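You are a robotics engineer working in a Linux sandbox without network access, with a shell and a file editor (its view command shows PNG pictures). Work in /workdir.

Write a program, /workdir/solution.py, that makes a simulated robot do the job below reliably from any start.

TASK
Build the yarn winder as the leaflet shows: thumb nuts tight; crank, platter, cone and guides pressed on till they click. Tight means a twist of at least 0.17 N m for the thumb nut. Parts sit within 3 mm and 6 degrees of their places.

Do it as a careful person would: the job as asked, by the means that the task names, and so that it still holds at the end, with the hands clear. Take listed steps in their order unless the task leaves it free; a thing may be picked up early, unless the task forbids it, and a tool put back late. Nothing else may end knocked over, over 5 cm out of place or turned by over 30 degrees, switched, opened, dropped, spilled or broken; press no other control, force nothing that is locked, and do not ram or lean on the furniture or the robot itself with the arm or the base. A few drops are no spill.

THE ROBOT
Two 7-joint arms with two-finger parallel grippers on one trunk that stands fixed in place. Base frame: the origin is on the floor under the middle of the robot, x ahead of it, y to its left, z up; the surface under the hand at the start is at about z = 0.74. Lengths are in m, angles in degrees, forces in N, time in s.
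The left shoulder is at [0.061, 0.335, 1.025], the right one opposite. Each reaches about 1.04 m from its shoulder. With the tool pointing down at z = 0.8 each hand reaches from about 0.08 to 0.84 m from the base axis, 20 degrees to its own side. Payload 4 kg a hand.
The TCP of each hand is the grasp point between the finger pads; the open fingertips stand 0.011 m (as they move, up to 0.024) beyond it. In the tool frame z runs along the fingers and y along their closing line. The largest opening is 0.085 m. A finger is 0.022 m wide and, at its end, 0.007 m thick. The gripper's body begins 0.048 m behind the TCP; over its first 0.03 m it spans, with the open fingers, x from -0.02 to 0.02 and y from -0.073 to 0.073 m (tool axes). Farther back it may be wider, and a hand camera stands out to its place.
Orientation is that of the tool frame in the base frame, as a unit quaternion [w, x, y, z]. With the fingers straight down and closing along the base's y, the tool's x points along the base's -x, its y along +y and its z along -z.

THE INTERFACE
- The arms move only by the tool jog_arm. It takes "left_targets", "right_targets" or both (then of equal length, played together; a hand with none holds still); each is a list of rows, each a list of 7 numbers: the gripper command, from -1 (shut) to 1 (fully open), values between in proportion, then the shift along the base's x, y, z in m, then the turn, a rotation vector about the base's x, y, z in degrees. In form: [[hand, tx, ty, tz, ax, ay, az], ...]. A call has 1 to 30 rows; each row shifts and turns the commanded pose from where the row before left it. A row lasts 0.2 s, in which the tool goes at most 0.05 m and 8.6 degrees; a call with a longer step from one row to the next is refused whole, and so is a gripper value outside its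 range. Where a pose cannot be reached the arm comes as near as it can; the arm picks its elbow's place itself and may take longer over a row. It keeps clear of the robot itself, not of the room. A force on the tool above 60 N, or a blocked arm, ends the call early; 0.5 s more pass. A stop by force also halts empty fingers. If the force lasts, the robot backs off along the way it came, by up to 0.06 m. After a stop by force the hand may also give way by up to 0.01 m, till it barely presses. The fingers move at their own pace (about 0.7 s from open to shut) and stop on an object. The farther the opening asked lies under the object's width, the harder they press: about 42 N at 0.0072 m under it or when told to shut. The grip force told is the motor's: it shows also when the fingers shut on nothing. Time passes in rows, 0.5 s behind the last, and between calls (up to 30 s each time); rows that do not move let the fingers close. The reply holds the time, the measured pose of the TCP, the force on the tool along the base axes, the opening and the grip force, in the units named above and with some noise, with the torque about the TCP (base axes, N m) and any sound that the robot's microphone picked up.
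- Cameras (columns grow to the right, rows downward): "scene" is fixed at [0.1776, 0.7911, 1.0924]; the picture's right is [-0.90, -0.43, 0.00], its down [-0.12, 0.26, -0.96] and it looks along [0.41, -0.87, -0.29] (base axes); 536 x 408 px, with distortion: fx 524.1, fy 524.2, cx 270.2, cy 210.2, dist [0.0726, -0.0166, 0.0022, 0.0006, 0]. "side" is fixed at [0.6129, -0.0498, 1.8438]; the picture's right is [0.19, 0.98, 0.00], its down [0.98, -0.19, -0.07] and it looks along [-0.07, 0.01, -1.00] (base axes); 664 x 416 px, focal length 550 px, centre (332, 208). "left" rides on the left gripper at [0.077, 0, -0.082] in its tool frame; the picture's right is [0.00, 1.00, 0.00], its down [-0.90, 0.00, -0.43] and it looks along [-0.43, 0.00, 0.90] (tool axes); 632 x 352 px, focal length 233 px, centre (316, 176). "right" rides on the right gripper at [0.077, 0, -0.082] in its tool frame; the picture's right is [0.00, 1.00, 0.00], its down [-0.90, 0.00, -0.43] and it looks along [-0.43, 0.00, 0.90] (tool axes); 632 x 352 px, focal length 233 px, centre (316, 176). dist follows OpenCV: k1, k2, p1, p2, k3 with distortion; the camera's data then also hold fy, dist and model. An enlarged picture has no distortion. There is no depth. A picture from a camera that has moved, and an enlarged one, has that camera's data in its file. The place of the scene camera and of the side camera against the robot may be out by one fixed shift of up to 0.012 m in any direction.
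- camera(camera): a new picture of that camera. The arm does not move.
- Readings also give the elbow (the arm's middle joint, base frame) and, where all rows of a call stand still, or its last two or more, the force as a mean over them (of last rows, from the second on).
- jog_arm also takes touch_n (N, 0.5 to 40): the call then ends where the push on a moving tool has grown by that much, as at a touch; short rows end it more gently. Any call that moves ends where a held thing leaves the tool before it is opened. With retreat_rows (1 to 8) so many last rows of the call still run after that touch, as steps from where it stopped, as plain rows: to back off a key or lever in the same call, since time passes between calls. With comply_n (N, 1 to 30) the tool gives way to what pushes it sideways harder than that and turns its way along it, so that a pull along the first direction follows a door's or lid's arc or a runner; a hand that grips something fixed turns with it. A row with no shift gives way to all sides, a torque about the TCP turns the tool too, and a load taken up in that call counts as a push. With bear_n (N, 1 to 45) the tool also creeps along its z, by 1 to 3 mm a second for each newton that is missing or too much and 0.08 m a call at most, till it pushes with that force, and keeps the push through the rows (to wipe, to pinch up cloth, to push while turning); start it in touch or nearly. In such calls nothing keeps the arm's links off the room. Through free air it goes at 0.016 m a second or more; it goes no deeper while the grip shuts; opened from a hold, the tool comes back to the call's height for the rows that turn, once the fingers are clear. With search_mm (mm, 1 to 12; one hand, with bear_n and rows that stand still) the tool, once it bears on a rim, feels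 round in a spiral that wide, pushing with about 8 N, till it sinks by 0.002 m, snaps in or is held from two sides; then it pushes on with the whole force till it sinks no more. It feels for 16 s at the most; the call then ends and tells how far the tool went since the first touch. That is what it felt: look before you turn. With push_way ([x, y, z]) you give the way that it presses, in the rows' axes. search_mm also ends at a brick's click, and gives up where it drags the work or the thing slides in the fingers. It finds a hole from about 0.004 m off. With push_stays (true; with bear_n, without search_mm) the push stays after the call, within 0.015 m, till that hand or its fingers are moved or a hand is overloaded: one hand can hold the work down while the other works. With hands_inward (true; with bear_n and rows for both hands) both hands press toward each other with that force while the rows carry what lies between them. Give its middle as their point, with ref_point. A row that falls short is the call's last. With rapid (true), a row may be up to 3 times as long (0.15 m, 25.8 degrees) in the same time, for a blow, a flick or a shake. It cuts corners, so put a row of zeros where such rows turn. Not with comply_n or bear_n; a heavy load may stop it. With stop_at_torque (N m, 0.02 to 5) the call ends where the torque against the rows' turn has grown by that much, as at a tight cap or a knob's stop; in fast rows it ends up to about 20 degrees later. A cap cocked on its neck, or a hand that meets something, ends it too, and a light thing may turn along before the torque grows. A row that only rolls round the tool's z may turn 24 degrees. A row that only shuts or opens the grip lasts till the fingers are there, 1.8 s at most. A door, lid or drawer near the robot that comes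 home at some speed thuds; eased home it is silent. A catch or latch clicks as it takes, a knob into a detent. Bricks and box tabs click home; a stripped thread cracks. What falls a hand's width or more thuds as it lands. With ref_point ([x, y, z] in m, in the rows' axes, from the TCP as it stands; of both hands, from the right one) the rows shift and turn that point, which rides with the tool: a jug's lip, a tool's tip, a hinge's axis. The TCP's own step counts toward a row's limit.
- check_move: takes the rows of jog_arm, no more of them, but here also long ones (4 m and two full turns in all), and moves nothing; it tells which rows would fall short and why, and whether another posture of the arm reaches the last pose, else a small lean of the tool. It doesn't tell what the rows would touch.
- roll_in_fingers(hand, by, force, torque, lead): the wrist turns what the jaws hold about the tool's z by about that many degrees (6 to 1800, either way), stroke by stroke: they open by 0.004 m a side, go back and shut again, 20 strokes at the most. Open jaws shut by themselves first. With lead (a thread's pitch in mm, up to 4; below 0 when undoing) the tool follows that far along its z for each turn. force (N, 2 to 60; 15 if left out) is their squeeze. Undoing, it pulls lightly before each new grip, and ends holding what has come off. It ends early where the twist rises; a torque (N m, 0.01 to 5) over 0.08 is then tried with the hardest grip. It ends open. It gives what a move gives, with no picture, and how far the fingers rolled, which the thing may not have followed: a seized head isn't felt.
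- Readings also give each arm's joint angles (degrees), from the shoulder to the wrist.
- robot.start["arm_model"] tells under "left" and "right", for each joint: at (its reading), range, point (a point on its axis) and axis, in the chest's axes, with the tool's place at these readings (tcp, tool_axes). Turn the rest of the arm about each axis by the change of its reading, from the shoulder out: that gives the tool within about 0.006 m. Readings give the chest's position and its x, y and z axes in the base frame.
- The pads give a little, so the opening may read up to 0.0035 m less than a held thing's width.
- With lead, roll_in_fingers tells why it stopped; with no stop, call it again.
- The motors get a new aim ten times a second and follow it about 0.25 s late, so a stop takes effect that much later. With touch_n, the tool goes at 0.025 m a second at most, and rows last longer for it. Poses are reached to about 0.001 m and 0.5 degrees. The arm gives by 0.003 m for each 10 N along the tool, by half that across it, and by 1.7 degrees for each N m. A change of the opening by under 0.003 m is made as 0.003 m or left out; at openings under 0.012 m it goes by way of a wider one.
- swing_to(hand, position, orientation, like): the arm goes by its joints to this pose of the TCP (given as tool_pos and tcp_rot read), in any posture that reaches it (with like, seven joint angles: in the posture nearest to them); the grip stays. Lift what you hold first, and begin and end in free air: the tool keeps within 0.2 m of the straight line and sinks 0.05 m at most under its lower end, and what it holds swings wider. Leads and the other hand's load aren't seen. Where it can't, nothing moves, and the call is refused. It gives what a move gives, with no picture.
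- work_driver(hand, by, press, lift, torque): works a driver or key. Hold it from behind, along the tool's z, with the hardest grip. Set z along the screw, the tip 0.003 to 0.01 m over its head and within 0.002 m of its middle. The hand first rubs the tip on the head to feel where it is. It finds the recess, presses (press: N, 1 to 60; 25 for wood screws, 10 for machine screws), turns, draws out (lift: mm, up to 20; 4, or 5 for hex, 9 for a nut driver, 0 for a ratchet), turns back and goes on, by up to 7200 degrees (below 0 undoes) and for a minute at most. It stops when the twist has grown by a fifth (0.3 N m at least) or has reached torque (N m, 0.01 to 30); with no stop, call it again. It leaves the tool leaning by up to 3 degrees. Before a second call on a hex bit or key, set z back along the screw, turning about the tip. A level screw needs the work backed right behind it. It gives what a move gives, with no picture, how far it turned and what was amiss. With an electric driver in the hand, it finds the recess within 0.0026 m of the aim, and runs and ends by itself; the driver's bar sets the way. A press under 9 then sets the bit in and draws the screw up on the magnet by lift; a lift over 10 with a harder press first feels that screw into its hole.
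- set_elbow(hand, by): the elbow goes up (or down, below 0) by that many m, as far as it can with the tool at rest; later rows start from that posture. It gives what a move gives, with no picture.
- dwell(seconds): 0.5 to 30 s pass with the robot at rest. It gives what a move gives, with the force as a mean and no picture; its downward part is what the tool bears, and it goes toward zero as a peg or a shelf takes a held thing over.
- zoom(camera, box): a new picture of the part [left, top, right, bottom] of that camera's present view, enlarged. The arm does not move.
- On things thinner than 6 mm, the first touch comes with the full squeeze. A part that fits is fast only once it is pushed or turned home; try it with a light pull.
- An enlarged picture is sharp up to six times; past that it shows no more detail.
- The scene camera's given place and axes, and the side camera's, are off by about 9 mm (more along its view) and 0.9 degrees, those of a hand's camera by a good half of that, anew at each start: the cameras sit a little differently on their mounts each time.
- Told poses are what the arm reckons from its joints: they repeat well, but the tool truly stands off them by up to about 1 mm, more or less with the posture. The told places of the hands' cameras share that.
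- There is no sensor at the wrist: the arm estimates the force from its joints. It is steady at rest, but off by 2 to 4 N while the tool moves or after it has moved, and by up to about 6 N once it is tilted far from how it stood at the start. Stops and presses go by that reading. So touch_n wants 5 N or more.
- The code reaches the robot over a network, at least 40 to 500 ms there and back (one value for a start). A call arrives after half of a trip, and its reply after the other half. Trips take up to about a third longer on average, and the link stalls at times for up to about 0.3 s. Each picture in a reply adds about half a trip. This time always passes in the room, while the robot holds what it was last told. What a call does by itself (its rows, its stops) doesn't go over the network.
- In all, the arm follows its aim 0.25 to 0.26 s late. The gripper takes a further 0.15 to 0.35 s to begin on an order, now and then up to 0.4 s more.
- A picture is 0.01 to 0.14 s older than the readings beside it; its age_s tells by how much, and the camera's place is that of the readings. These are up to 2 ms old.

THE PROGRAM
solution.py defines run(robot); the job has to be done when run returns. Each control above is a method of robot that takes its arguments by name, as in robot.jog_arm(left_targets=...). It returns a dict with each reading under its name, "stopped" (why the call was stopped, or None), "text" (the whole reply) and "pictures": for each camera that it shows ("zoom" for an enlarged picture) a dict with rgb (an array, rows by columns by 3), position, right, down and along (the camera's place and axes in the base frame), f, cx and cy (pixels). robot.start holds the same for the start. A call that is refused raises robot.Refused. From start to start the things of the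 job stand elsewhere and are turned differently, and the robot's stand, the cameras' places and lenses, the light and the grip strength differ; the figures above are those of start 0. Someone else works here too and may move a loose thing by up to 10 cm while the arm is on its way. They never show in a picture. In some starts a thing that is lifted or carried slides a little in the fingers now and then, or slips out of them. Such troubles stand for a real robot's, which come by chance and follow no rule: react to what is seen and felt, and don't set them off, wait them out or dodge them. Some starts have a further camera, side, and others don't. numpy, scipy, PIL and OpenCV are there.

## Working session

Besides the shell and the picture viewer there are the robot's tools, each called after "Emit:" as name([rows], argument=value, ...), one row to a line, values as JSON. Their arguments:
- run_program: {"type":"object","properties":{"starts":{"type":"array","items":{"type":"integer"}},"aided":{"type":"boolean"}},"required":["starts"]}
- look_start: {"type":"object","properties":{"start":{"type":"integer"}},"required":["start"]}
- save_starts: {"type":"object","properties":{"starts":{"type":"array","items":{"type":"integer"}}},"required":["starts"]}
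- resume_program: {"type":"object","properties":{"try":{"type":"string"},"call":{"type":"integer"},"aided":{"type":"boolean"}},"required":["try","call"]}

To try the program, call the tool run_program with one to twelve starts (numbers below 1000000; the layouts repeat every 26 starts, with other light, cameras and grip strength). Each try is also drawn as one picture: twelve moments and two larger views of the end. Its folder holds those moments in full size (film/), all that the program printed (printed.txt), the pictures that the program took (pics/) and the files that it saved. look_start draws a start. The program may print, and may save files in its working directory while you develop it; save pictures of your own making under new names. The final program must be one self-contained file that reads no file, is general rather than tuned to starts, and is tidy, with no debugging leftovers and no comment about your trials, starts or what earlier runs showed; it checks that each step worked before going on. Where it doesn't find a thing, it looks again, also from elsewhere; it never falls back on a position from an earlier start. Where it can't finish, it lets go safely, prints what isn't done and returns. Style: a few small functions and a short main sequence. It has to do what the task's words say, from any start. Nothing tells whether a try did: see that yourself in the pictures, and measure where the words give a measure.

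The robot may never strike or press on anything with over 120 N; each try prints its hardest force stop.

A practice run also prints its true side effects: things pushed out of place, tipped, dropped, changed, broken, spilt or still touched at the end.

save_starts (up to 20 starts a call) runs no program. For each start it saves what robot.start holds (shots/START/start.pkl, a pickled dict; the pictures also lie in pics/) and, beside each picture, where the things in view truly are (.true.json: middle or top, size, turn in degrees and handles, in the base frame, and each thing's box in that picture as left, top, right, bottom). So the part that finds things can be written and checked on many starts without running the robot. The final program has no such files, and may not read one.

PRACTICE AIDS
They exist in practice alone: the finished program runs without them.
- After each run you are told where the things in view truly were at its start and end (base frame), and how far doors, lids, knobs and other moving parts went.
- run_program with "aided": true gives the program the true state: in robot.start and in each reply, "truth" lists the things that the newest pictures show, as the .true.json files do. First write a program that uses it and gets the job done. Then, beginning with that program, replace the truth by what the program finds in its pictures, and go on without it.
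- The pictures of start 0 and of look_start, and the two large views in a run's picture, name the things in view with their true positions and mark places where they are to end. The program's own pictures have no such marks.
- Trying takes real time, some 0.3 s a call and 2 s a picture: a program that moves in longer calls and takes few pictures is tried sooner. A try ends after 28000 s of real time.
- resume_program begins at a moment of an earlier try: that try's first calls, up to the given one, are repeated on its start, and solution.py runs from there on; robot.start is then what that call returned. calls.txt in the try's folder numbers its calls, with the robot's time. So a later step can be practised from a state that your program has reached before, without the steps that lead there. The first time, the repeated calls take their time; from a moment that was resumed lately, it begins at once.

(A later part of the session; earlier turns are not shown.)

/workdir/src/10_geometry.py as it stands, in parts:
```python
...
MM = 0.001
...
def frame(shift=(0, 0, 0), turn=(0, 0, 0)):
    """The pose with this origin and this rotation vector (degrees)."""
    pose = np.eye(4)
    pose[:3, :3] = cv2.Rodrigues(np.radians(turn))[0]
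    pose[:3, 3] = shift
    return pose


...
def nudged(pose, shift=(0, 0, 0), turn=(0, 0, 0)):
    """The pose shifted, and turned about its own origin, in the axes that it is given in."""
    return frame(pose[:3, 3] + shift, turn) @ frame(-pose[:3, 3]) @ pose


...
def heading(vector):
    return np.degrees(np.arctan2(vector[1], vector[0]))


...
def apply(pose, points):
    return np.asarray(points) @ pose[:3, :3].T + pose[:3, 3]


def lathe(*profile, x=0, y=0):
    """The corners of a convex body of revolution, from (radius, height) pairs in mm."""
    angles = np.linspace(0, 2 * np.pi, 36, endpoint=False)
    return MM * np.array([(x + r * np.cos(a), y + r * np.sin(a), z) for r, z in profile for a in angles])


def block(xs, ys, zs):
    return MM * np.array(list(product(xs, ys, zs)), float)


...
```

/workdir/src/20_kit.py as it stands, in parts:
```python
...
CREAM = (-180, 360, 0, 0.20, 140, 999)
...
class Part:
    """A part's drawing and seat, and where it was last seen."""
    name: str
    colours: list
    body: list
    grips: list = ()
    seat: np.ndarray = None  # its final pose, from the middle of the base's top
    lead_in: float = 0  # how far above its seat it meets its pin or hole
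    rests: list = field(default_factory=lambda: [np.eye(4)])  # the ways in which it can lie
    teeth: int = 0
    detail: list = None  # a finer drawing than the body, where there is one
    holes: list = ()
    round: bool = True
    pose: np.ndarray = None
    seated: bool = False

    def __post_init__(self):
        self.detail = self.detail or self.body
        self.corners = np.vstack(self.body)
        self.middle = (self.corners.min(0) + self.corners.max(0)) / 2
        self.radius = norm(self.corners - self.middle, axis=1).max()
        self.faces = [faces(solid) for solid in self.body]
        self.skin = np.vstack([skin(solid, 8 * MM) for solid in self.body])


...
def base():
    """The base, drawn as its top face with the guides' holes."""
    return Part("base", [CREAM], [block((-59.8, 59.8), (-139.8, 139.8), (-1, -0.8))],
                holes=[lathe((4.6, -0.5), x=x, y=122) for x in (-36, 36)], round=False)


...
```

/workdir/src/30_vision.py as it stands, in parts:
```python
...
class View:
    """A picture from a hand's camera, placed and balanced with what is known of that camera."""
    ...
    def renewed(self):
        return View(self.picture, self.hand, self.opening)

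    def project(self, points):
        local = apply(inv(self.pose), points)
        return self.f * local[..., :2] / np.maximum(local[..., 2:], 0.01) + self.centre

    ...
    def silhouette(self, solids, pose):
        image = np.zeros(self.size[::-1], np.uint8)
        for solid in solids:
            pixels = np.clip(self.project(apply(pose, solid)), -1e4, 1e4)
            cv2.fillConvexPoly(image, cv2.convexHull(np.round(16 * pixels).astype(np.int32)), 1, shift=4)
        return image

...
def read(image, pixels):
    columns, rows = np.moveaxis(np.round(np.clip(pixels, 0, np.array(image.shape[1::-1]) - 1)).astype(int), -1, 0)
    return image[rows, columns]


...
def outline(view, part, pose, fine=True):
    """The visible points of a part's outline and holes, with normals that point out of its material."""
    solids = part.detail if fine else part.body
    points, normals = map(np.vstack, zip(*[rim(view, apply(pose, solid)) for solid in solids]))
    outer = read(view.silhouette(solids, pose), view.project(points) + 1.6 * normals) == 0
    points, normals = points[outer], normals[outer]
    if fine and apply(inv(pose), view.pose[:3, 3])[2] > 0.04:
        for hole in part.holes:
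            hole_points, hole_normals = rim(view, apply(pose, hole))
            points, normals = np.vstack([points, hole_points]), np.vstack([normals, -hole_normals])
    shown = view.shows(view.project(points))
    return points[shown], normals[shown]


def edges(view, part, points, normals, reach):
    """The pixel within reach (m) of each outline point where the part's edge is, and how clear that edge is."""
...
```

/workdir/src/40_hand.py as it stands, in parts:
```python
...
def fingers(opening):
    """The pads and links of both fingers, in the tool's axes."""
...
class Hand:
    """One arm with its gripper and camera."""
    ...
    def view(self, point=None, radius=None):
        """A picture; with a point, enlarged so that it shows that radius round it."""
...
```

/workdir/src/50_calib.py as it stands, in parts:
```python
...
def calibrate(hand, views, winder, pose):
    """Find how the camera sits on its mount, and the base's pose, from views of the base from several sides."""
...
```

Emit:
run_program(starts=[0,1,2,3,12,15])

```text
start 0: the program ran to its end; ended at 172 s after 51 calls; force stops 0; side effects: none; picture: runs/006_start0/film.png
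truly, at the start (base frame, m): large gear middle [0.488, -0.279, 0.775], turned 167.0 degrees; idler gear middle [0.793, 0.264, 0.755], turned 179.0 degrees; small gear middle [0.548, 0.372, 0.775], turned 164.0 degrees; gear plate middle [0.723, -0.048, 0.765], turned -90.0 degrees; thumb nut middle [0.711, 0.239, 0.757], turned -179.0 degrees; yarn guide middle [0.683, 0.335, 0.803], turned -90.0 degrees; thumb nut middle [0.656, -0.459, 0.757], turned 46.0 degrees; yarn guide middle [0.683, -0.415, 0.803], turned -90.0 degrees; crank middle [0.51, -0.383, 0.761], turned -105.0 degrees; platter middle [0.454, -0.017, 0.762], turned 41.0 degrees; winding cone middle [0.72, -0.229, 0.768], turned -159.0 degrees; winder base middle [0.588, -0.04, 0.779], turned -90.0 degrees; yarn winder board middle [0.623, -0.04, 0.753], turned -90.0 degrees; pink tray middle [0.558, -0.595, 0.751], turned 0.0 degrees; yarn winder leaflet middle [0.88, -0.06, 0.873], turned -89.0 degrees
truly, at the end (base frame, m): large gear middle [0.488, -0.279, 0.775], turned 167.0 degrees; idler gear middle [0.793, 0.264, 0.755], turned 179.0 degrees; small gear middle [0.548, 0.372, 0.775], turned 164.0 degrees; gear plate middle [0.723, -0.048, 0.765], turned -90.0 degrees; thumb nut middle [0.711, 0.239, 0.757], turned -179.0 degrees; yarn guide middle [0.683, 0.335, 0.803], turned -90.0 degrees; thumb nut middle [0.656, -0.459, 0.757], turned 46.0 degrees; yarn guide middle [0.683, -0.415, 0.803], turned -90.0 degrees; crank middle [0.51, -0.383, 0.761], turned -105.0 degrees; platter middle [0.454, -0.017, 0.762], turned 41.0 degrees; winding cone middle [0.72, -0.229, 0.768], turned -159.0 degrees; pink tray middle [0.558, -0.595, 0.751], turned 0.0 degrees
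[ 0.5805512  -0.04721344  0.76381461] -0.6675345860200644 0.45845532417297363
[ 0.551 -0.016  0.908] [-35.  34.   0.  90.  -1.  36. 141.] 0.2588225950470458
[ 0.515 -0.011  0.978] [-37.  25.   0.  91.   1.  44.  69.] 0.0
[0.503 0.009 0.88 ] [ -36.   28.    0.  119.  180.    2. -180.] inf
[0.525 0.004 0.978] [-35.  25.   0.  91.  -1.  44. -69.] 0.0
[ 0.503 -0.001  0.884] [-37.  28.   0. 122. 175.  11.  49.] inf
left base [ 0.5873 -0.0406  0.7652] -0.21 mount [-4.4  1.6  1.7] [-0.63 -0.21 -0.4 ] [1.         1.         1.00869565] [np.float32(0.99), np.float32(1.0), np.float32(1.0), np.float32(1.0), np.float32(0.99)] 0.4409670829772949
[0.56  0.341 1.006] [  2.  18.   0.  95.  -1.  52. -87.] 0.0
[0.579 0.265 1.011] [-7. 21.  0. 90.  0. 55. -0.] 0.0
[0.559 0.3   1.006] [-4. 18.  0. 95.  1. 52. 87.] 0.0
[0.583 0.08  1.011] [-26.  28.   0.  78.   0.  59.  -0.] 0.0
[ 0.546 -0.054  0.908] [ 30.  29.   0.  99.  -1.  32. 142.] 0.26928360906637366
[ 0.526 -0.085  0.978] [28. 20.  0. 99.  1. 41. 68.] 0.0
[ 0.504 -0.087  0.88 ] [  29.   25.    0.  126.  179.    6. -179.] inf
[ 0.519 -0.068  0.979] [ 30.  20.   0.  98.  -1.  41. -68.] 0.0
[ 0.513 -0.09   0.885] [ 27.  25.   0. 129. 176.  15.  47.] inf
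right base [ 0.5886 -0.0402  0.7646] 0.2 mount [-4.2 -1.2  3.7] [0.09 0.06 0.17] [1.0989011  1.07843137 1.05454545] [np.float32(0.99), np.float32(1.0), np.float32(1.0), np.float32(1.0), np.float32(0.99)] 0.6340117454528809
[ 0.565 -0.372  1.005] [ -4.  19.   0.  93.  -1.  53. -87.] 0.0
[ 0.581 -0.34   1.009] [-1. 20.  0. 90.  0. 54. -0.] 0.0
[ 0.558 -0.412  1.004] [-10.  19.   0.  94.   1.  52.  87.] 0.0
[ 0.583 -0.157  1.009] [18. 24.  0. 84.  0. 56. -0.] 0.0

start 1: the program ran to its end; ended at 167 s after 51 calls; force stops 0; side effects: none; picture: runs/006_start1/film.png
truly, at the start (base frame, m): large gear middle [0.498, -0.298, 0.775], turned 48.0 degrees; idler gear middle [0.725, 0.109, 0.76], turned 112.0 degrees; small gear middle [0.507, 0.109, 0.775], turned -102.0 degrees; gear plate middle [0.723, -0.098, 0.765], turned -90.0 degrees; thumb nut middle [0.603, 0.174, 0.757], turned 166.0 degrees; yarn guide middle [0.683, 0.285, 0.803], turned -90.0 degrees; thumb nut middle [0.644, -0.42, 0.757], turned -155.0 degrees; yarn guide middle [0.683, -0.465, 0.803], turned -90.0 degrees; crank middle [0.562, -0.389, 0.761], turned -174.0 degrees; platter middle [0.458, 0.008, 0.759], turned 156.0 degrees; winding cone middle [0.715, -0.27, 0.768], turned 67.0 degrees; winder base middle [0.588, -0.09, 0.779], turned -90.0 degrees; yarn winder board middle [0.623, -0.09, 0.753], turned -90.0 degrees
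truly, at the end (base frame, m): large gear middle [0.498, -0.298, 0.775], turned 48.0 degrees; idler gear middle [0.725, 0.109, 0.76], turned 112.0 degrees; small gear middle [0.507, 0.109, 0.775], turned -102.0 degrees; gear plate middle [0.723, -0.098, 0.765], turned -90.0 degrees; thumb nut middle [0.603, 0.174, 0.757], turned 166.0 degrees; yarn guide middle [0.683, 0.285, 0.803], turned -90.0 degrees; thumb nut middle [0.644, -0.42, 0.757], turned -155.0 degrees; yarn guide middle [0.683, -0.465, 0.803], turned -90.0 degrees; crank middle [0.562, -0.389, 0.761], turned -174.0 degrees; platter middle [0.458, 0.008, 0.759], turned 156.0 degrees; winding cone middle [0.715, -0.27, 0.768], turned 67.0 degrees; pink tray middle [0.558, -0.645, 0.751], turned 0.0 degrees
[ 0.59626851 -0.09251177  0.76203756] -0.09930014468076682 0.313948392868042
[ 0.568 -0.06   0.907] [-37.  39.   0.  81.  -0.  40. 141.] 0.25318440432468614
[ 0.532 -0.053  0.977] [-39.  30.   0.  82.   0.  47.  69.] 0.0
[ 0.521 -0.033  0.878] [-38.  32.   0. 112.  -1.   2.   1.] inf
[ 0.543 -0.039  0.977] [-37.  30.   0.  82.  -0.  47. -69.] 0.0
[ 0.52  -0.044  0.883] [-40.  32.   0. 115. 173.   7.  51.] inf
left base [ 0.5876 -0.0899  0.7661] -0.02 mount [ 4.1  5.1 -7.9] [ 0.08  0.38 -0.06] [1.         0.98214286 0.92063492] [np.float32(0.99), np.float32(1.0), np.float32(1.0), np.float32(1.0), np.float32(0.99)] 0.6952042579650879
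[0.561 0.298 1.007] [ -3.  18.   0.  94.  -1.  53. -87.] 0.0
[0.58  0.221 1.012] [-12.  22.   0.  88.  -0.  55.   0.] 0.0
[0.557 0.257 1.007] [-9. 18.  0. 94.  1. 53. 87.] 0.0
[0.585 0.035 1.012] [-29.  31.   0.  73.  -0.  61.   0.] 0.0
[ 0.546 -0.099  0.91 ] [ 26.  27.   0. 103.  -1.  30. 142.] 0.2729799840228122
[ 0.523 -0.128  0.98 ] [ 23.  17.   0. 102.   1.  40.  68.] 0.0
[ 0.5   -0.13   0.881] [  24.   23.    0.  130.  180.    8. -180.] inf
[ 0.516 -0.113  0.98 ] [ 26.  18.   0. 102.  -1.  40. -68.] 0.0
[ 0.51  -0.135  0.887] [ 23.  23.   0. 133. 176.  16.  48.] inf
right base [ 0.59   -0.0897  0.7611] -0.14 mount [-1.2  0.7  0.7] [-0.12 -0.31  0.12] [1.01010101 1.         0.94308943] [np.float32(1.0), np.float32(1.0), np.float32(0.99), np.float32(1.0), np.float32(0.98)] 0.4563562870025635
[ 0.566 -0.417  1.001] [ -9.  20.   0.  93.  -1.  52. -87.] 0.0
[ 0.58  -0.385  1.006] [-6. 21.  0. 90.  0. 54. -0.] 0.0
[ 0.558 -0.455  1.001] [-14.  20.   0.  93.   1.  52.  87.] 0.0
[ 0.581 -0.202  1.006] [14. 23.  0. 88.  0. 55. -0.] 0.0

start 2: the program ran to its end; ended at 162 s after 51 calls; force stops 0; side effects: none; picture: runs/006_start2/film.png
truly, at the start (base frame, m): large gear middle [0.573, -0.094, 0.775], turned 19.0 degrees; idler gear middle [0.597, 0.405, 0.76], turned 17.0 degrees; small gear middle [0.486, 0.358, 0.775], turned 179.0 degrees; gear plate middle [0.723, 0.102, 0.765], turned -90.0 degrees; thumb nut middle [0.767, 0.399, 0.757], turned 165.0 degrees; yarn guide middle [0.683, 0.485, 0.803], turned -90.0 degrees; thumb nut middle [0.653, -0.159, 0.757], turned 6.0 degrees; yarn guide middle [0.683, -0.265, 0.803], turned -90.0 degrees; crank middle [0.46, -0.163, 0.757], turned 100.0 degrees; platter middle [0.508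, 0.443, 0.769], turned -115.0 degrees; winding cone middle [0.738, -0.099, 0.768], turned 66.0 degrees; winder base middle [0.588, 0.11, 0.779], turned -90.0 degrees; pink tray middle [0.558, -0.445, 0.751], turned 0.0 degrees; yarn winder board middle [0.623, 0.11, 0.753], turned -90.0 degrees
truly, at the end (base frame, m): large gear middle [0.573, -0.094, 0.775], turned 19.0 degrees; idler gear middle [0.597, 0.405, 0.76], turned 17.0 degrees; small gear middle [0.486, 0.358, 0.775], turned 179.0 degrees; gear plate middle [0.723, 0.102, 0.765], turned -90.0 degrees; thumb nut middle [0.767, 0.399, 0.757], turned 165.0 degrees; yarn guide middle [0.683, 0.485, 0.803], turned -90.0 degrees; thumb nut middle [0.653, -0.159, 0.757], turned 6.0 degrees; yarn guide middle [0.683, -0.265, 0.803], turned -90.0 degrees; crank middle [0.46, -0.163, 0.757], turned 100.0 degrees; platter middle [0.508, 0.443, 0.769], turned -115.0 degrees; winding cone middle [0.738, -0.099, 0.768], turned 66.0 degrees; pink tray middle [0.558, -0.445, 0.751], turned 0.0 degrees
[0.59118602 0.10925435 0.76798442] -0.550702971282523 0.4194016456604004
[0.554 0.133 0.912] [-22.  26.   0. 104.  -1.  30. 142.] 0.2694959363195669
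[0.518 0.129 0.982] [-24.  17.   0. 103.   1.  40.  68.] 0.0
[0.503 0.146 0.884] [ -23.   22.    0.  131.  180.    7. -180.] inf
[0.526 0.146 0.983] [-21.  17.   0. 103.  -1.  41. -68.] 0.0
[0.505 0.136 0.889] [-24.  23.   0. 134. 176.  17.  47.] inf
left base [0.5895 0.1091 0.7625] 0.95 mount [-6.   4.8  6.7] [ 0.97  1.48 -0.81] [0.98039216 0.99099099 1.00869565] [np.float32(0.68), np.float32(0.98), np.float32(0.94), np.float32(1.0), np.float32(0.87)] 0.4929635524749756
[0.552 0.473 1.003] [ 17.  20.   0.  93.  -1.  53. -87.] 0.0
[0.577 0.402 1.008] [ 8. 21.  0. 90.  0. 54. -0.] 0.0
[0.561 0.433 1.003] [11. 20.  0. 93.  1. 53. 87.] 0.0
[0.58  0.219 1.008] [-12.  22.   0.  88.   0.  55.  -0.] 0.0
[0.551 0.088 0.906] [ 41.  39.   0.  80.  -0.  40. 141.] 0.25531169072068394
[0.538 0.054 0.976] [39. 31.  0. 81.  0. 48. 69.] 0.0
[0.517 0.048 0.878] [ 40.  32.   0. 110.   1.   2.  -2.] inf
[0.527 0.069 0.977] [ 41.  31.   0.  81.  -0.  48. -69.] 0.0
[0.526 0.046 0.883] [ 39.  32.   0. 114. 173.   6.  51.] inf
right base [0.5884 0.1094 0.7662] -0.36 mount [ 0.1  3.5 -7. ] [-0.12  0.3   0.22] [0.97087379 1.02803738 1.11538462] [np.float32(1.0), np.float32(1.0), np.float32(1.0), np.float32(1.0), np.float32(0.92)] 0.49042463302612305
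[ 0.556 -0.24   1.006] [ 11.  19.   0.  94.  -1.  53. -87.] 0.0
[ 0.579 -0.203  1.011] [14. 22.  0. 87.  0. 55. -0.] 0.0
[ 0.56  -0.281  1.006] [ 5. 18.  0. 94.  1. 53. 87.] 0.0
[ 0.586 -0.016  1.011] [31. 33.  0. 70.  0. 62. -0.] 0.0

start 3: the program ran to its end; ended at 174 s after 51 calls; force stops 0; side effects: none; picture: runs/006_start3/film.png
truly, at the start (base frame, m): large gear middle [0.476, -0.159, 0.775], turned -151.0 degrees; idler gear middle [0.755, 0.371, 0.76], turned -121.0 degrees; small gear middle [0.486, 0.038, 0.775], turned -171.0 degrees; gear plate middle [0.723, 0.052, 0.765], turned -90.0 degrees; thumb nut middle [0.639, 0.372, 0.757], turned 59.0 degrees; yarn guide middle [0.683, 0.435, 0.803], turned -90.0 degrees; thumb nut middle [0.62, -0.307, 0.757], turned 25.0 degrees; yarn guide middle [0.683, -0.315, 0.803], turned -90.0 degrees; crank middle [0.545, -0.311, 0.761], turned 126.0 degrees; platter middle [0.46, 0.207, 0.759], turned -9.0 degrees; winding cone middle [0.688, -0.123, 0.768], turned -173.0 degrees; pink tray middle [0.558, -0.495, 0.751], turned 0.0 degrees; winder base middle [0.588, 0.06, 0.779], turned -90.0 degrees; yarn winder board middle [0.623, 0.06, 0.753], turned -90.0 degrees; yarn winder leaflet middle [0.872, 0.087, 0.873], turned -90.0 degrees
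truly, at the end (base frame, m): large gear middle [0.476, -0.159, 0.775], turned -151.0 degrees; idler gear middle [0.755, 0.371, 0.76], turned -121.0 degrees; small gear middle [0.486, 0.038, 0.775], turned -171.0 degrees; gear plate middle [0.723, 0.052, 0.765], turned -90.0 degrees; thumb nut middle [0.639, 0.372, 0.757], turned 59.0 degrees; yarn guide middle [0.683, 0.435, 0.803], turned -90.0 degrees; thumb nut middle [0.62, -0.307, 0.757], turned 25.0 degrees; yarn guide middle [0.683, -0.315, 0.803], turned -90.0 degrees; crank middle [0.545, -0.311, 0.761], turned 126.0 degrees; platter middle [0.46, 0.207, 0.759], turned -9.0 degrees; winding cone middle [0.688, -0.123, 0.768], turned -173.0 degrees; pink tray middle [0.558, -0.495, 0.751], turned 0.0 degrees; pincushion middle [0.328, -0.7, 0.757], turned -90.0 degrees
[0.59382237 0.06090694 0.76205964] -0.20166593695733726 0.3401026725769043
[0.559 0.087 0.906] [-26.  29.   0. 100.  -1.  31. 141.] 0.2625244932040075
[0.523 0.086 0.977] [-28.  20.   0.  99.   1.  41.  68.] 0.0
[0.509 0.104 0.878] [ -27.   25.    0.  127. -180.    6.  180.] inf
[0.532 0.103 0.977] [-25.  20.   0.  99.  -1.  41. -68.] 0.0
[0.509 0.094 0.882] [-28.  25.   0. 130. 176.  16.  47.] inf
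left base [0.5901 0.0585 0.7616] 0.14 mount [ 2.8 -3.1 -1.4] [-0.05  0.18 -0.3 ] [0.96618357 1.         1.00869565] [np.float32(0.99), np.float32(1.0), np.float32(0.99), np.float32(1.0), np.float32(0.98)] 0.4469752311706543
[0.558 0.429 1.002] [ 12.  19.   0.  94.  -1.  52. -87.] 0.0
[0.581 0.356 1.008] [ 3. 21.  0. 90. -0. 54.  0.] 0.0
[0.565 0.387 1.002] [ 6. 19.  0. 94.  1. 52. 87.] 0.0
[0.584 0.173 1.008] [-17.  24.   0.  85.  -0.  56.   0.] 0.0
[0.551 0.04  0.905] [ 37.  36.   0.  87.  -1.  37. 141.] 0.2613567257962744
[0.535 0.007 0.975] [35. 27.  0. 88.  1. 45. 69.] 0.0
[0.513 0.001 0.876] [  36.   30.    0.  116.  176.    1. -176.] inf
[0.526 0.022 0.975] [ 37.  27.   0.  88.  -0.  45. -69.] 0.0
[ 0.524 -0.001  0.882] [ 35.  30.   0. 119. 175.  10.  49.] inf
right base [0.588  0.0597 0.7651] -0.17 mount [-6.4 -0.5 -2.9] [-0.47 -0.61  0.33] [0.89285714 0.92827004 0.97478992] [np.float32(1.0), np.float32(1.0), np.float32(1.0), np.float32(1.0), np.float32(0.98)] 0.44806981086730957
[ 0.558 -0.284  1.005] [  6.  18.   0.  95.  -1.  52. -87.] 0.0
[ 0.579 -0.249  1.01 ] [ 9. 21.  0. 89.  0. 55. -0.] 0.0
[ 0.559 -0.324  1.004] [ 0. 18.  0. 95.  1. 52. 87.] 0.0
[ 0.584 -0.063  1.01 ] [27. 29.  0. 76.  0. 59. -0.] 0.0

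start 12: the program ran to its end; ended at 146 s after 51 calls; force stops 0; side effects: none; picture: runs/006_start12/film.png
truly, at the start (base frame, m): large gear middle [0.523, -0.371, 0.775], turned -65.0 degrees; idler gear middle [0.665, 0.338, 0.76], turned 146.0 degrees; small gear middle [0.482, 0.271, 0.775], turned -170.0 degrees; gear plate middle [0.723, -0.098, 0.765], turned -90.0 degrees; thumb nut middle [0.593, 0.338, 0.757], turned -62.0 degrees; yarn guide middle [0.683, 0.285, 0.803], turned -90.0 degrees; thumb nut middle [0.615, -0.513, 0.757], turned 172.0 degrees; yarn guide middle [0.683, -0.465, 0.803], turned -90.0 degrees; crank middle [0.541, -0.485, 0.761], turned 148.0 degrees; platter middle [0.458, 0.087, 0.759], turned 101.0 degrees; winding cone middle [0.683, -0.305, 0.795], turned -90.0 degrees; winder base middle [0.588, -0.09, 0.779], turned -90.0 degrees; pink tray middle [0.558, -0.645, 0.751], turned 0.0 degrees; yarn winder board middle [0.623, -0.09, 0.753], turned -90.0 degrees
truly, at the end (base frame, m): large gear middle [0.523, -0.371, 0.775], turned -65.0 degrees; idler gear middle [0.665, 0.338, 0.76], turned 146.0 degrees; small gear middle [0.482, 0.271, 0.775], turned -170.0 degrees; gear plate middle [0.723, -0.098, 0.765], turned -90.0 degrees; thumb nut middle [0.593, 0.338, 0.757], turned -62.0 degrees; yarn guide middle [0.683, 0.285, 0.803], turned -90.0 degrees; thumb nut middle [0.615, -0.513, 0.757], turned 172.0 degrees; yarn guide middle [0.683, -0.465, 0.803], turned -90.0 degrees; crank middle [0.541, -0.485, 0.761], turned 148.0 degrees; platter middle [0.458, 0.087, 0.759], turned 101.0 degrees; winding cone middle [0.683, -0.305, 0.795], turned -90.0 degrees; pink tray middle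 [0.558, -0.645, 0.751], turned 0.0 degrees
[ 0.59113843 -0.09053835  0.76899443] 0.3349620176053313 0.269359827041626
[ 0.563 -0.058  0.914] [-38.  37.   0.  82.  -0.  40. 141.] 0.25510666068311155
[ 0.527 -0.051  0.984] [-39.  29.   0.  83.   0.  48.  69.] 0.0
[ 0.516 -0.031  0.885] [-38.  30.   0. 112.   0.   2.  -0.] inf
[ 0.538 -0.037  0.984] [-37.  29.   0.  83.  -0.  48. -69.] 0.0
[ 0.515 -0.041  0.89 ] [-40.  31.   0. 116. 172.   6.  52.] inf
left base [ 0.5882 -0.0899  0.766 ] 0.01 mount [ 3.9 -0.1  1. ] [-0.05 -0.09  0.2 ] [1.11111111 1.15789474 1.16      ] [np.float32(0.96), np.float32(0.99), np.float32(1.0), np.float32(0.99), np.float32(0.97)] 0.7218165397644043
[0.562 0.297 1.007] [ -3.  18.   0.  94.  -1.  53. -87.] 0.0
[0.58  0.22  1.012] [-12.  22.   0.  88.   0.  55.  -0.] 0.0
[0.557 0.257 1.007] [-9. 18.  0. 94.  1. 53. 87.] 0.0
[0.585 0.034 1.012] [-29.  31.   0.  73.   0.  61.  -0.] 0.0
[ 0.547 -0.1    0.91 ] [ 25.  27.   0. 103.  -1.  31. 142.] 0.26730710267780033
[ 0.524 -0.128  0.98 ] [ 23.  18.   0. 102.   1.  40.  68.] 0.0
[ 0.5   -0.129  0.881] [  25.   23.    0.  130. -179.    8.  179.] inf
[ 0.516 -0.113  0.979] [ 26.  18.   0. 102.  -1.  40. -68.] 0.0
[ 0.511 -0.136  0.886] [ 23.  23.   0. 133. 176.  17.  48.] inf
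right base [ 0.5865 -0.089   0.7662] 0.16 mount [ -3.    3.1 -10.3] [ 0.66 -0.76  0.47] [1.07526882 1.14583333 1.19587629] [np.float32(0.93), np.float32(1.0), np.float32(1.0), np.float32(1.0), np.float32(0.95)] 0.5892307758331299
[ 0.564 -0.416  1.006] [ -9.  19.   0.  93.  -1.  53. -87.] 0.0
[ 0.578 -0.383  1.011] [-6. 20.  0. 90. -0. 54.  0.] 0.0
[ 0.557 -0.454  1.006] [-14.  20.   0.  92.   1.  53.  87.] 0.0
[ 0.578 -0.2    1.011] [14. 22.  0. 88. -0. 55.  0.] 0.0

start 15: the program ran to its end; ended at 166 s after 51 calls; force stops 0; side effects: none; picture: runs/006_start15/film.png
truly, at the start (base frame, m): large gear middle [0.466, -0.127, 0.774], turned -87.0 degrees; idler gear middle [0.673, 0.41, 0.755], turned -123.0 degrees; small gear middle [0.492, 0.17, 0.775], turned -116.0 degrees; gear plate middle [0.723, -0.048, 0.765], turned -90.0 degrees; thumb nut middle [0.603, 0.351, 0.757], turned -103.0 degrees; yarn guide middle [0.683, 0.335, 0.803], turned -90.0 degrees; thumb nut middle [0.663, -0.319, 0.757], turned 77.0 degrees; yarn guide middle [0.683, -0.415, 0.803], turned -90.0 degrees; crank middle [0.451, -0.35, 0.753], turned -56.0 degrees; platter middle [0.566, 0.252, 0.769], turned 170.0 degrees; winding cone middle [0.704, -0.239, 0.768], turned 57.0 degrees; winder base middle [0.588, -0.04, 0.779], turned -90.0 degrees; yarn winder board middle [0.623, -0.04, 0.753], turned -90.0 degrees; yarn winder leaflet middle [0.879, -0.102, 0.873], turned -90.0 degrees
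truly, at the end (base frame, m): large gear middle [0.466, -0.127, 0.774], turned -87.0 degrees; idler gear middle [0.673, 0.41, 0.755], turned -123.0 degrees; small gear middle [0.492, 0.17, 0.775], turned -116.0 degrees; gear plate middle [0.723, -0.048, 0.765], turned -90.0 degrees; thumb nut middle [0.603, 0.351, 0.757], turned -103.0 degrees; yarn guide middle [0.683, 0.335, 0.803], turned -90.0 degrees; thumb nut middle [0.663, -0.319, 0.757], turned 77.0 degrees; yarn guide middle [0.683, -0.415, 0.803], turned -90.0 degrees; crank middle [0.451, -0.35, 0.753], turned -56.0 degrees; platter middle [0.566, 0.252, 0.769], turned 170.0 degrees; winding cone middle [0.704, -0.239, 0.768], turned 57.0 degrees; pink tray middle [0.558, -0.595, 0.751], turned 0.0 degrees
[ 0.58749029 -0.04559625  0.76331627] -0.005094688139889602 0.28832459449768066
[ 0.557 -0.015  0.907] [-35.  34.   0.  89.  -0.  36. 141.] 0.256596861778573
[ 0.522 -0.01   0.978] [-37.  26.   0.  90.   1.  45.  69.] 0.0
[0.51  0.01  0.879] [ -35.   29.    0.  118. -179.    2.  179.] inf
[0.532 0.005 0.978] [-34.  26.   0.  90.  -1.  44. -69.] 0.0
[ 0.509 -0.     0.884] [-37.  29.   0. 121. 175.  10.  49.] inf
left base [ 0.5879 -0.0398  0.7651] 0.07 mount [-4.7  3.7 -0.7] [-0.31  0.5   0.13] [0.97087379 0.99547511 1.02654867] [np.float32(0.99), np.float32(1.0), np.float32(1.0), np.float32(1.0), np.float32(0.99)] 0.49853968620300293
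[0.559 0.342 1.005] [  2.  18.   0.  95.  -1.  52. -87.] 0.0
[0.579 0.267 1.011] [-7. 21.  0. 90. -0. 55.  0.] 0.0
[0.559 0.301 1.006] [-4. 18.  0. 95.  1. 52. 87.] 0.0
[0.584 0.082 1.011] [-25.  28.   0.  78.  -0.  59.   0.] 0.0
[ 0.547 -0.054  0.909] [ 30.  29.   0.  99.  -1.  32. 141.] 0.26329900188157107
[ 0.527 -0.084  0.979] [28. 20.  0. 98.  1. 41. 68.] 0.0
[ 0.505 -0.086  0.881] [  29.   25.    0.  126.  180.    6. -180.] inf
[ 0.518 -0.067  0.979] [ 30.  20.   0.  98.  -1.  42. -68.] 0.0
[ 0.513 -0.09   0.885] [ 27.  25.   0. 129. 176.  15.  47.] inf
right base [ 0.5909 -0.0388  0.7636] -0.15 mount [ 1.6 -0.7 -0.5] [-0.35 -0.56  0.11] [0.84033613 0.859375   0.87218045] [np.float32(1.0), np.float32(1.0), np.float32(1.0), np.float32(1.0), np.float32(1.0)] 0.5442349910736084
[ 0.565 -0.37   1.004] [ -4.  19.   0.  94.  -1.  52. -87.] 0.0
[ 0.582 -0.338  1.009] [-1. 21.  0. 90.  0. 54. -0.] 0.0
[ 0.559 -0.411  1.003] [-10.  19.   0.  94.   1.  52.  87.] 0.0
[ 0.585 -0.154  1.009] [18. 25.  0. 84.  0. 56. -0.] 0.0
```

```bash
cd /workdir && cat dev/mont.py dev/tr.py; cat > dev/off.py <<'EOF'
"""offline helpers"""
import sys,pickle,time,json,glob,os
sys.path.insert(0,'/workdir')
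src=''.join(open(f).read() for f in sorted(glob.glob('/workdir/src/*.py')))
exec(compile(src,'src','exec'),globals())
np.set_printoptions(precision=4,suppress=True,linewidth=160)
class Fake:
    def __init__(s,start): s.start=start
def load(run,i):
    d=pickle.load(open(f'/workdir/runs/{run}_start{i}/views.pkl','rb'))
    r=Fake(d['start']);return d,{n:Hand(r,n) for n in('left','right')}
def truth(i):
    out={}
    for f in glob.glob(f'/workdir/shots/{i%26}/**/*.true.json',recursive=True):
        t=json.load(open(f));t=t if isinstance(t,list) else t.get('things',t)
        for o in t: out[(o['name'],tuple(o['centre']))]=o
    return list(out.values())
def tbase(i):
    c=[o for o in truth(i) if o['name']=='winder base'][0]['centre'];return frame((c[0],c[1],0.766))
def save(img,name='/tmp/a.png'): cv2.imwrite(name,np.clip(img,0,255).astype(np.uint8)[...,::-1])
def mont(imgs,cols):
    imgs=list(imgs)+[np.zeros_like(imgs[0])]*(-len(imgs)%cols)
    return np.vstack([np.hstack(imgs[k:k+cols]) for k in range(0,len(imgs),cols)])
def draw(v,items,s=1,fine=True):
    img=cv2.resize(np.clip(v.rgb,0,255).astype(np.uint8),None,fx=s,fy=s,interpolation=cv2.INTER_CUBIC)
    for part,pose in items:
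        p,n=outline(v,part,pose,fine)
        for u in v.project(p): cv2.circle(img,tuple(int(k) for k in np.round((u+.5)*s-.5)),0,(0,255,0),-1)
    return img
EOF
cat > /tmp/t.py <<'EOF'
exec(open('/workdir/dev/off.py').read())
print(tbase(2))
d,H=load('006',2)
save(mont([p['rgb'] for p in d['leftcal']+[d['first']]],2))
EOF
python3 /tmp/t.py
```

```text
import sys,cv2,numpy as np,os
# usage: mont.py cols scale files...
cols=int(sys.argv[1]); sc=float(sys.argv[2]); fs=sys.argv[3:]
ims=[]
for f in fs:
    im=cv2.imread(f if f.endswith(('.png','.jpg')) else f+'.png')
    im=cv2.resize(im,None,fx=sc,fy=sc,interpolation=cv2.INTER_AREA if sc<1 else cv2.INTER_CUBIC)
    cv2.putText(im,os.path.basename(f).replace('.png','')[:28],(3,14),0,0.5,(0,255,0),1)
    ims.append(im)
H=max(i.shape[0] for i in ims);W=max(i.shape[1] for i in ims)
ims=[np.pad(i,((0,H-i.shape[0]),(0,W-i.shape[1]),(0,0))) for i in ims]
while len(ims)%cols: ims.append(ims[0]*0)
cv2.imwrite('/tmp/a.png',np.vstack([np.hstack(ims[k:k+cols]) for k in range(0,len(ims),cols)]))
import json,glob
def truth(i):
    L={}
    for f in glob.glob(f'/workdir/shots/{i%26}/pics/*.true.json'):
        for t in json.load(open(f))['things']: L[(t['name'],tuple(t['centre']))]=t
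    return list(L.values())
def base(i):
    for t in truth(i):
        if t['name']=='winder base': return t['centre']
        if t['name']=='yarn winder board': return [t['centre'][0]-0.035,t['centre'][1],0.779]
    t=[t for t in truth(i) if t['name']=='gear plate'][0]['centre'];return [t[0]-0.135,t[1]+0.008,0.779]
[[1.    0.    0.    0.588]
 [0.    1.    0.    0.11 ]
 [0.    0.    1.    0.766]
 [0.    0.    0.    1.   ]]
```

View /tmp/a.png

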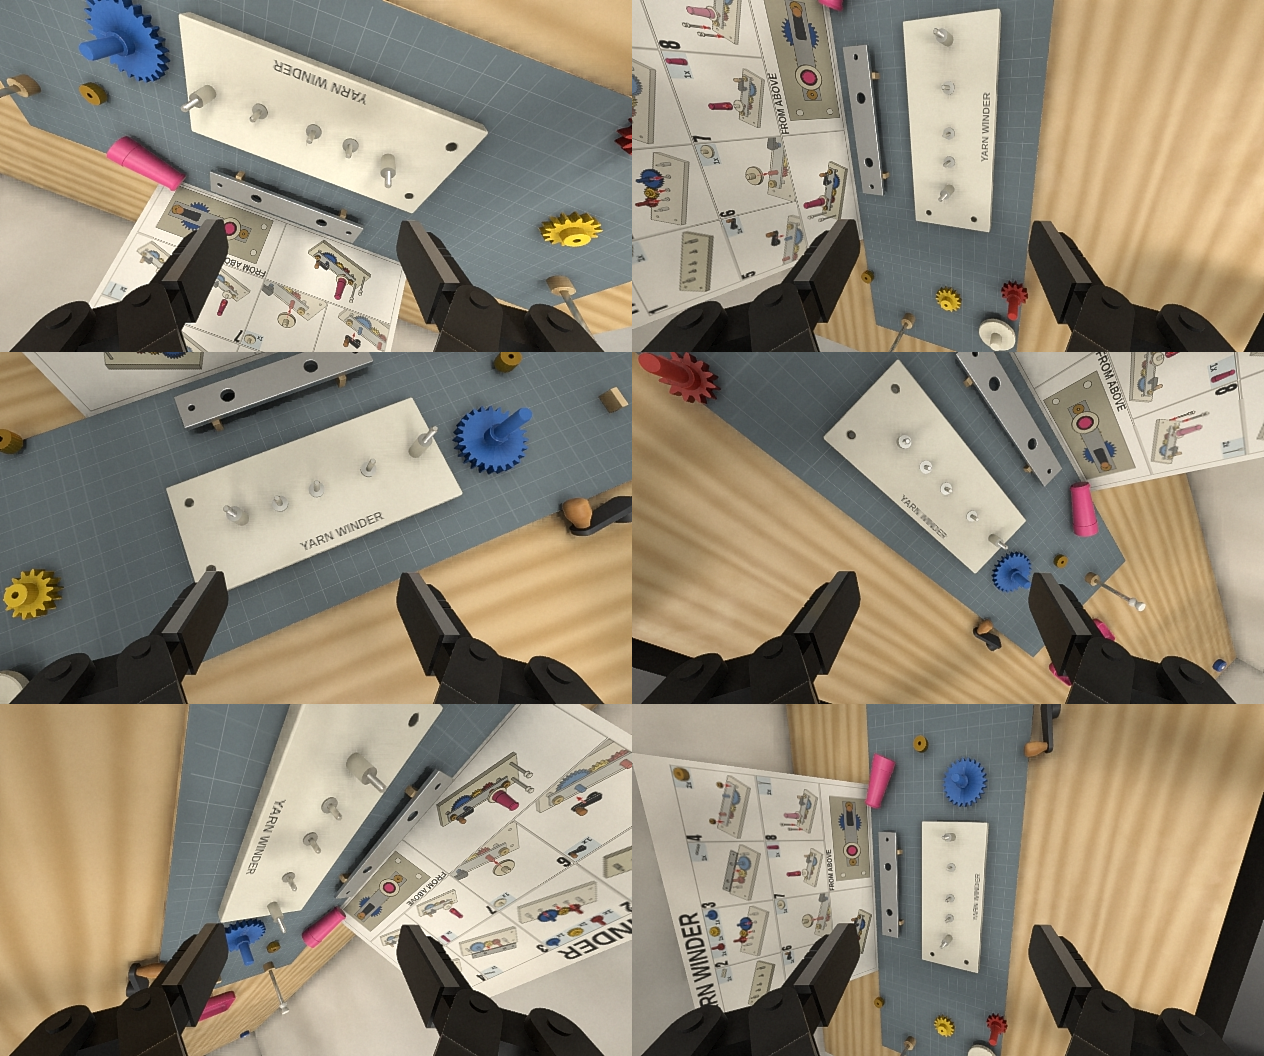

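```bash
cd /workdir && cat > /tmp/t.py <<'EOF'
exec(open('/workdir/dev/off.py').read())
d,H=load('006',2)
a=d['leftcal'][0]['rgb'][0:140,150:400];b=d['leftcal'][4]['rgb'][60:240,190:440][:140]
c=d['rightcal'][0]['rgb'];e=d['rightcal'][4]['rgb']
save(np.vstack([np.hstack([cv2.resize(x,None,fx=2.528,fy=2.528,interpolation=cv2.INTER_CUBIC)[:352,:632] for x in (a,b)]),np.hstack([c,e])]))
EOF
python3 /tmp/t.py
```

```text
(no output)
```

View /tmp/a.png

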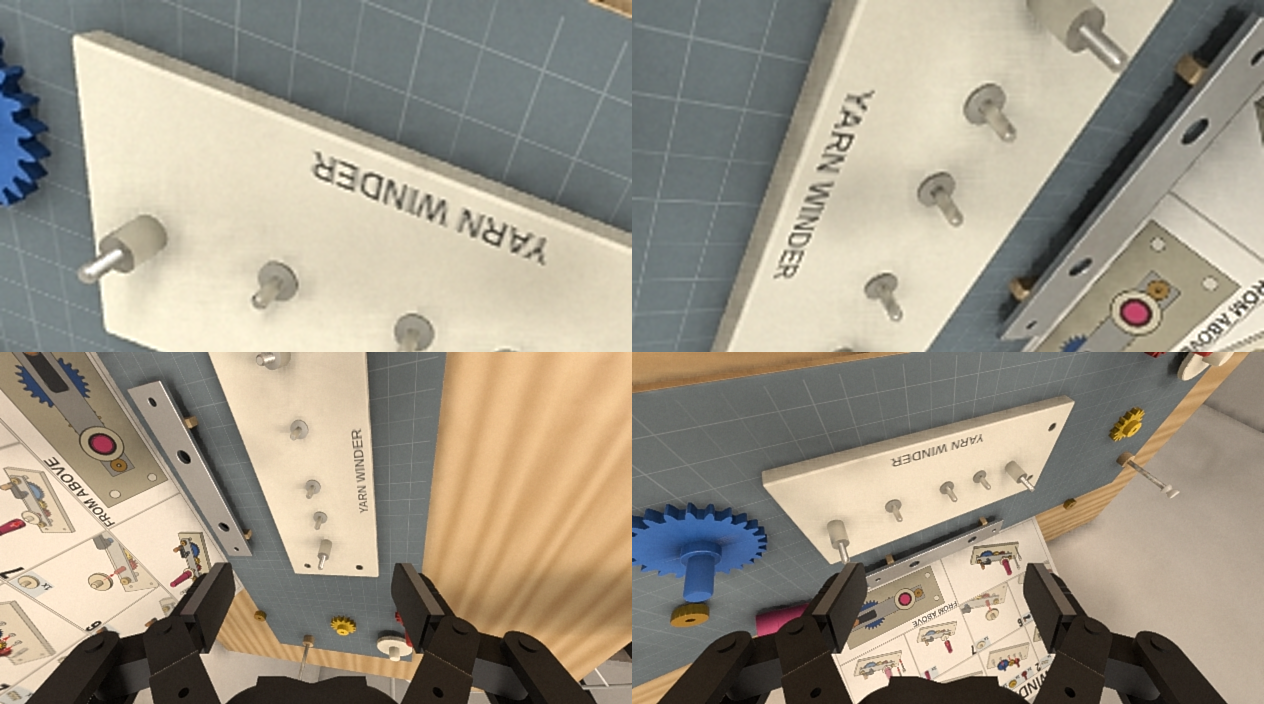

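```bash
cd /workdir && cat > /tmp/t.py <<'EOF'
exec(open('/workdir/dev/off.py').read())
def mk(t,w=59.8,l=139.8,top=-0.8):
    return Part("base", [CREAM], [block((-w, w), (-l, l), (-t, top))],holes=[lathe((4.6, -0.5), x=x, y=122) for x in (-36, 36)], round=False)
for t in (1,10,12,14,15,16):
    E=[];R=[]
    for i in (0,1,2,3,12,15):
        d,H=load('006',i)
        for n,h in H.items():
            w=mk(t);vs=[View(p,h,85) for p in d[n+'cal']]
            pose=calibrate(h,vs,w,nudged(tbase(i),(0.003,-0.003,0.002)))
            E.append(np.append((pose-tbase(i))[:3,3]*1e3,heading(pose[:,0])))
            r=[]
            for v in vs:
                v=v.renewed();p,nn=outline(v,w,pose);f,wt=edges(v,w,p,nn,1.5*MM);r+=list(np.abs(((f-v.project(p))*nn).sum(1))[wt>.5])
            R.append(np.mean(r))
    E=np.array(E);print(t,E.mean(0),E.std(0),np.mean(R).round(3),np.round(R,2))
EOF
python3 /tmp/t.py
```

```text
1 [ 0.5798 -0.1151 -1.5263  0.0533] [1.263  0.7552 1.774  0.3051] 0.2 [0.16 0.18 0.13 0.18 0.53 0.2  0.18 0.17 0.17 0.2  0.12 0.18]
10 [ 0.3613  0.0408  1.2453 -0.2322] [1.14   1.1856 1.8724 1.457 ] 0.494 [0.49 0.57 0.47 0.59 0.37 0.35 0.56 0.46 0.48 0.55 0.49 0.55]
12 [ 0.2305 -0.0874  2.0744 -0.0398] [1.167  1.5114 2.2688 1.9919] 0.502 [0.55 0.61 0.55 0.61 0.29 0.27 0.62 0.51 0.31 0.57 0.56 0.58]
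14 [ 0.0844 -0.0986  3.1289 -0.0502] [1.1791 1.8888 2.6158 2.5779] 0.501 [0.6  0.62 0.62 0.59 0.2  0.21 0.62 0.56 0.23 0.55 0.63 0.58]
15 [ 0.0036 -0.0934  3.7122 -0.0828] [1.2309 2.1046 2.8424 2.8905] 0.509 [0.63 0.63 0.66 0.62 0.19 0.2  0.62 0.57 0.22 0.52 0.65 0.6 ]
16 [-0.0654 -0.0904  4.2866 -0.1398] [1.2974 2.3193 3.0884 3.1514] 0.523 [0.66 0.64 0.69 0.64 0.19 0.22 0.62 0.58 0.23 0.51 0.66 0.61]
```

```bash
cd /workdir && python3 - <<'EOF'
import re
p='src/20_kit.py';s=open(p).read()
s=s.replace('''    holes: list = ()
''','''    holes: list = ()
    flanks: list = field(default_factory=list)  # against these the outline is not to be trusted
''')
s=s.replace('''holes=[lathe((4.6, -0.5), x=x, y=122) for x in (-36, 36)], round=False)''','''holes=[lathe((4.6, -0.5), x=x, y=122) for x in (-36, 36)],
                flanks=[block((-60, 60), (-140, 140), (-16, -1))], round=False)''')
open(p,'w').write(s)
p='src/30_vision.py';s=open(p).read()
s=s.replace("outer = read(view.silhouette(solids, pose),","outer = read(view.silhouette(solids + part.flanks, pose),")
open(p,'w').write(s)
EOF
cat > /tmp/t.py <<'EOF'
exec(open('/workdir/dev/off.py').read())
E=[];R=[]
for i in (0,1,2,3,12,15):
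    d,H=load('006',i)
    for n,h in H.items():
        w=base();vs=[View(p,h,85) for p in d[n+'cal']]
        pose=calibrate(h,vs,w,nudged(tbase(i),(0.003,-0.003,0.002)))
        E.append(np.append((pose-tbase(i))[:3,3]*1e3,heading(pose[:,0])))
        r=[]
        for v in vs:
            v=v.renewed();p,nn=outline(v,w,pose);f,wt=edges(v,w,p,nn,1.5*MM);r+=[np.abs(((f-v.project(p))*nn).sum(1))[wt>.5].mean()]
        print(i,n,E[-1].round(1),np.round(r,2),(h.mount[:3,3]*1e3).round(1),round(v.f))
E=np.array(E);print(E.mean(0),E.std(0))
EOF
python3 /tmp/t.py
```

```text
0 left [-0.8 -0.4 -0.5 -0.4] [0.17 0.17 0.14 0.13 0.11] [-4.8  1.7  1.4] 233
0 right [ 0.7 -0.2 -1.5  0.2] [0.17 0.16 0.15 0.17 0.22] [-5.  -1.3  3.8] 233
1 left [-0.5  0.2  0.2 -0. ] [0.15 0.12 0.1  0.12 0.12] [ 4.   5.2 -7.9] 233
1 right [ 2.4  0.4 -5.6 -0.1] [0.13 0.09 0.22 0.25 0.2 ] [-2.7  0.3  1.4] 233
2 left [ 1.4 -0.  -1.8 -0. ] [0.16 0.17 0.16 0.11 0.13] [ 0.  -0.1  2.6] 233
2 right [ 0.3 -0.9  0.7 -0.2] [0.21 0.2  0.13 0.24 0.19] [-0.1  2.9 -8. ] 233
3 left [ 2.1 -1.4 -4.2 -0. ] [0.18 0.16 0.2  0.11 0.21] [ 2.5 -3.1 -1.7] 233
3 right [-0.1 -0.4 -0.6 -0.1] [0.2  0.17 0.13 0.22 0.19] [-6.3 -0.6 -3.5] 233
12 left [ 0.3  0.  -0.1  0.1] [0.14 0.17 0.15 0.11 0.12] [3.7 0.2 1.2] 233
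12 right [-1.5  1.   0.3  0.2] [0.12 0.15 0.17 0.19 0.21] [ -2.7   3.4 -10.4] 233
15 left [-0.2  0.3 -0.8  0. ] [0.11 0.16 0.1  0.1  0.09] [-4.9  3.9 -0.7] 233
15 right [ 3.1  1.4 -2.9 -0.2] [0.16 0.13 0.17 0.29 0.19] [ 0.5 -1.  -0.1] 233
[ 0.592  -0.0188 -1.4033 -0.0421] [1.3239 0.7235 1.8509 0.156 ]
```

```bash
cd /workdir && cat > /tmp/t.py <<'EOF'
exec(open('/workdir/dev/off.py').read())
ims=[]
for i,n in ((0,'left'),(1,'left'),(12,'left')):
    d,H=load('006',i);h=H[n]
    w=base();vs=[View(p,h,85) for p in d[n+'cal']]
    pose=calibrate(h,vs,w,nudged(tbase(i),(0.003,-0.003,0.002)))
    for v in vs[2:4]:
        v=v.renewed();s=4
        img=cv2.resize(v.picture['rgb'],None,fx=s,fy=s,interpolation=cv2.INTER_CUBIC)
        img=np.clip(255*(img/255.)**0.6,0,255).astype(np.uint8)
        for sol in fingers(85)[:2]:
            for u in v.project(apply(v.tool,sol)): cv2.circle(img,tuple(int(k) for k in np.round((u+.5)*s-.5)),2,(0,255,0),-1)
        ims.append(img[200*s:310*s,110*s:270*s])
save(mont(ims,2))
EOF
python3 /tmp/t.py
```

```text
(no output)
```

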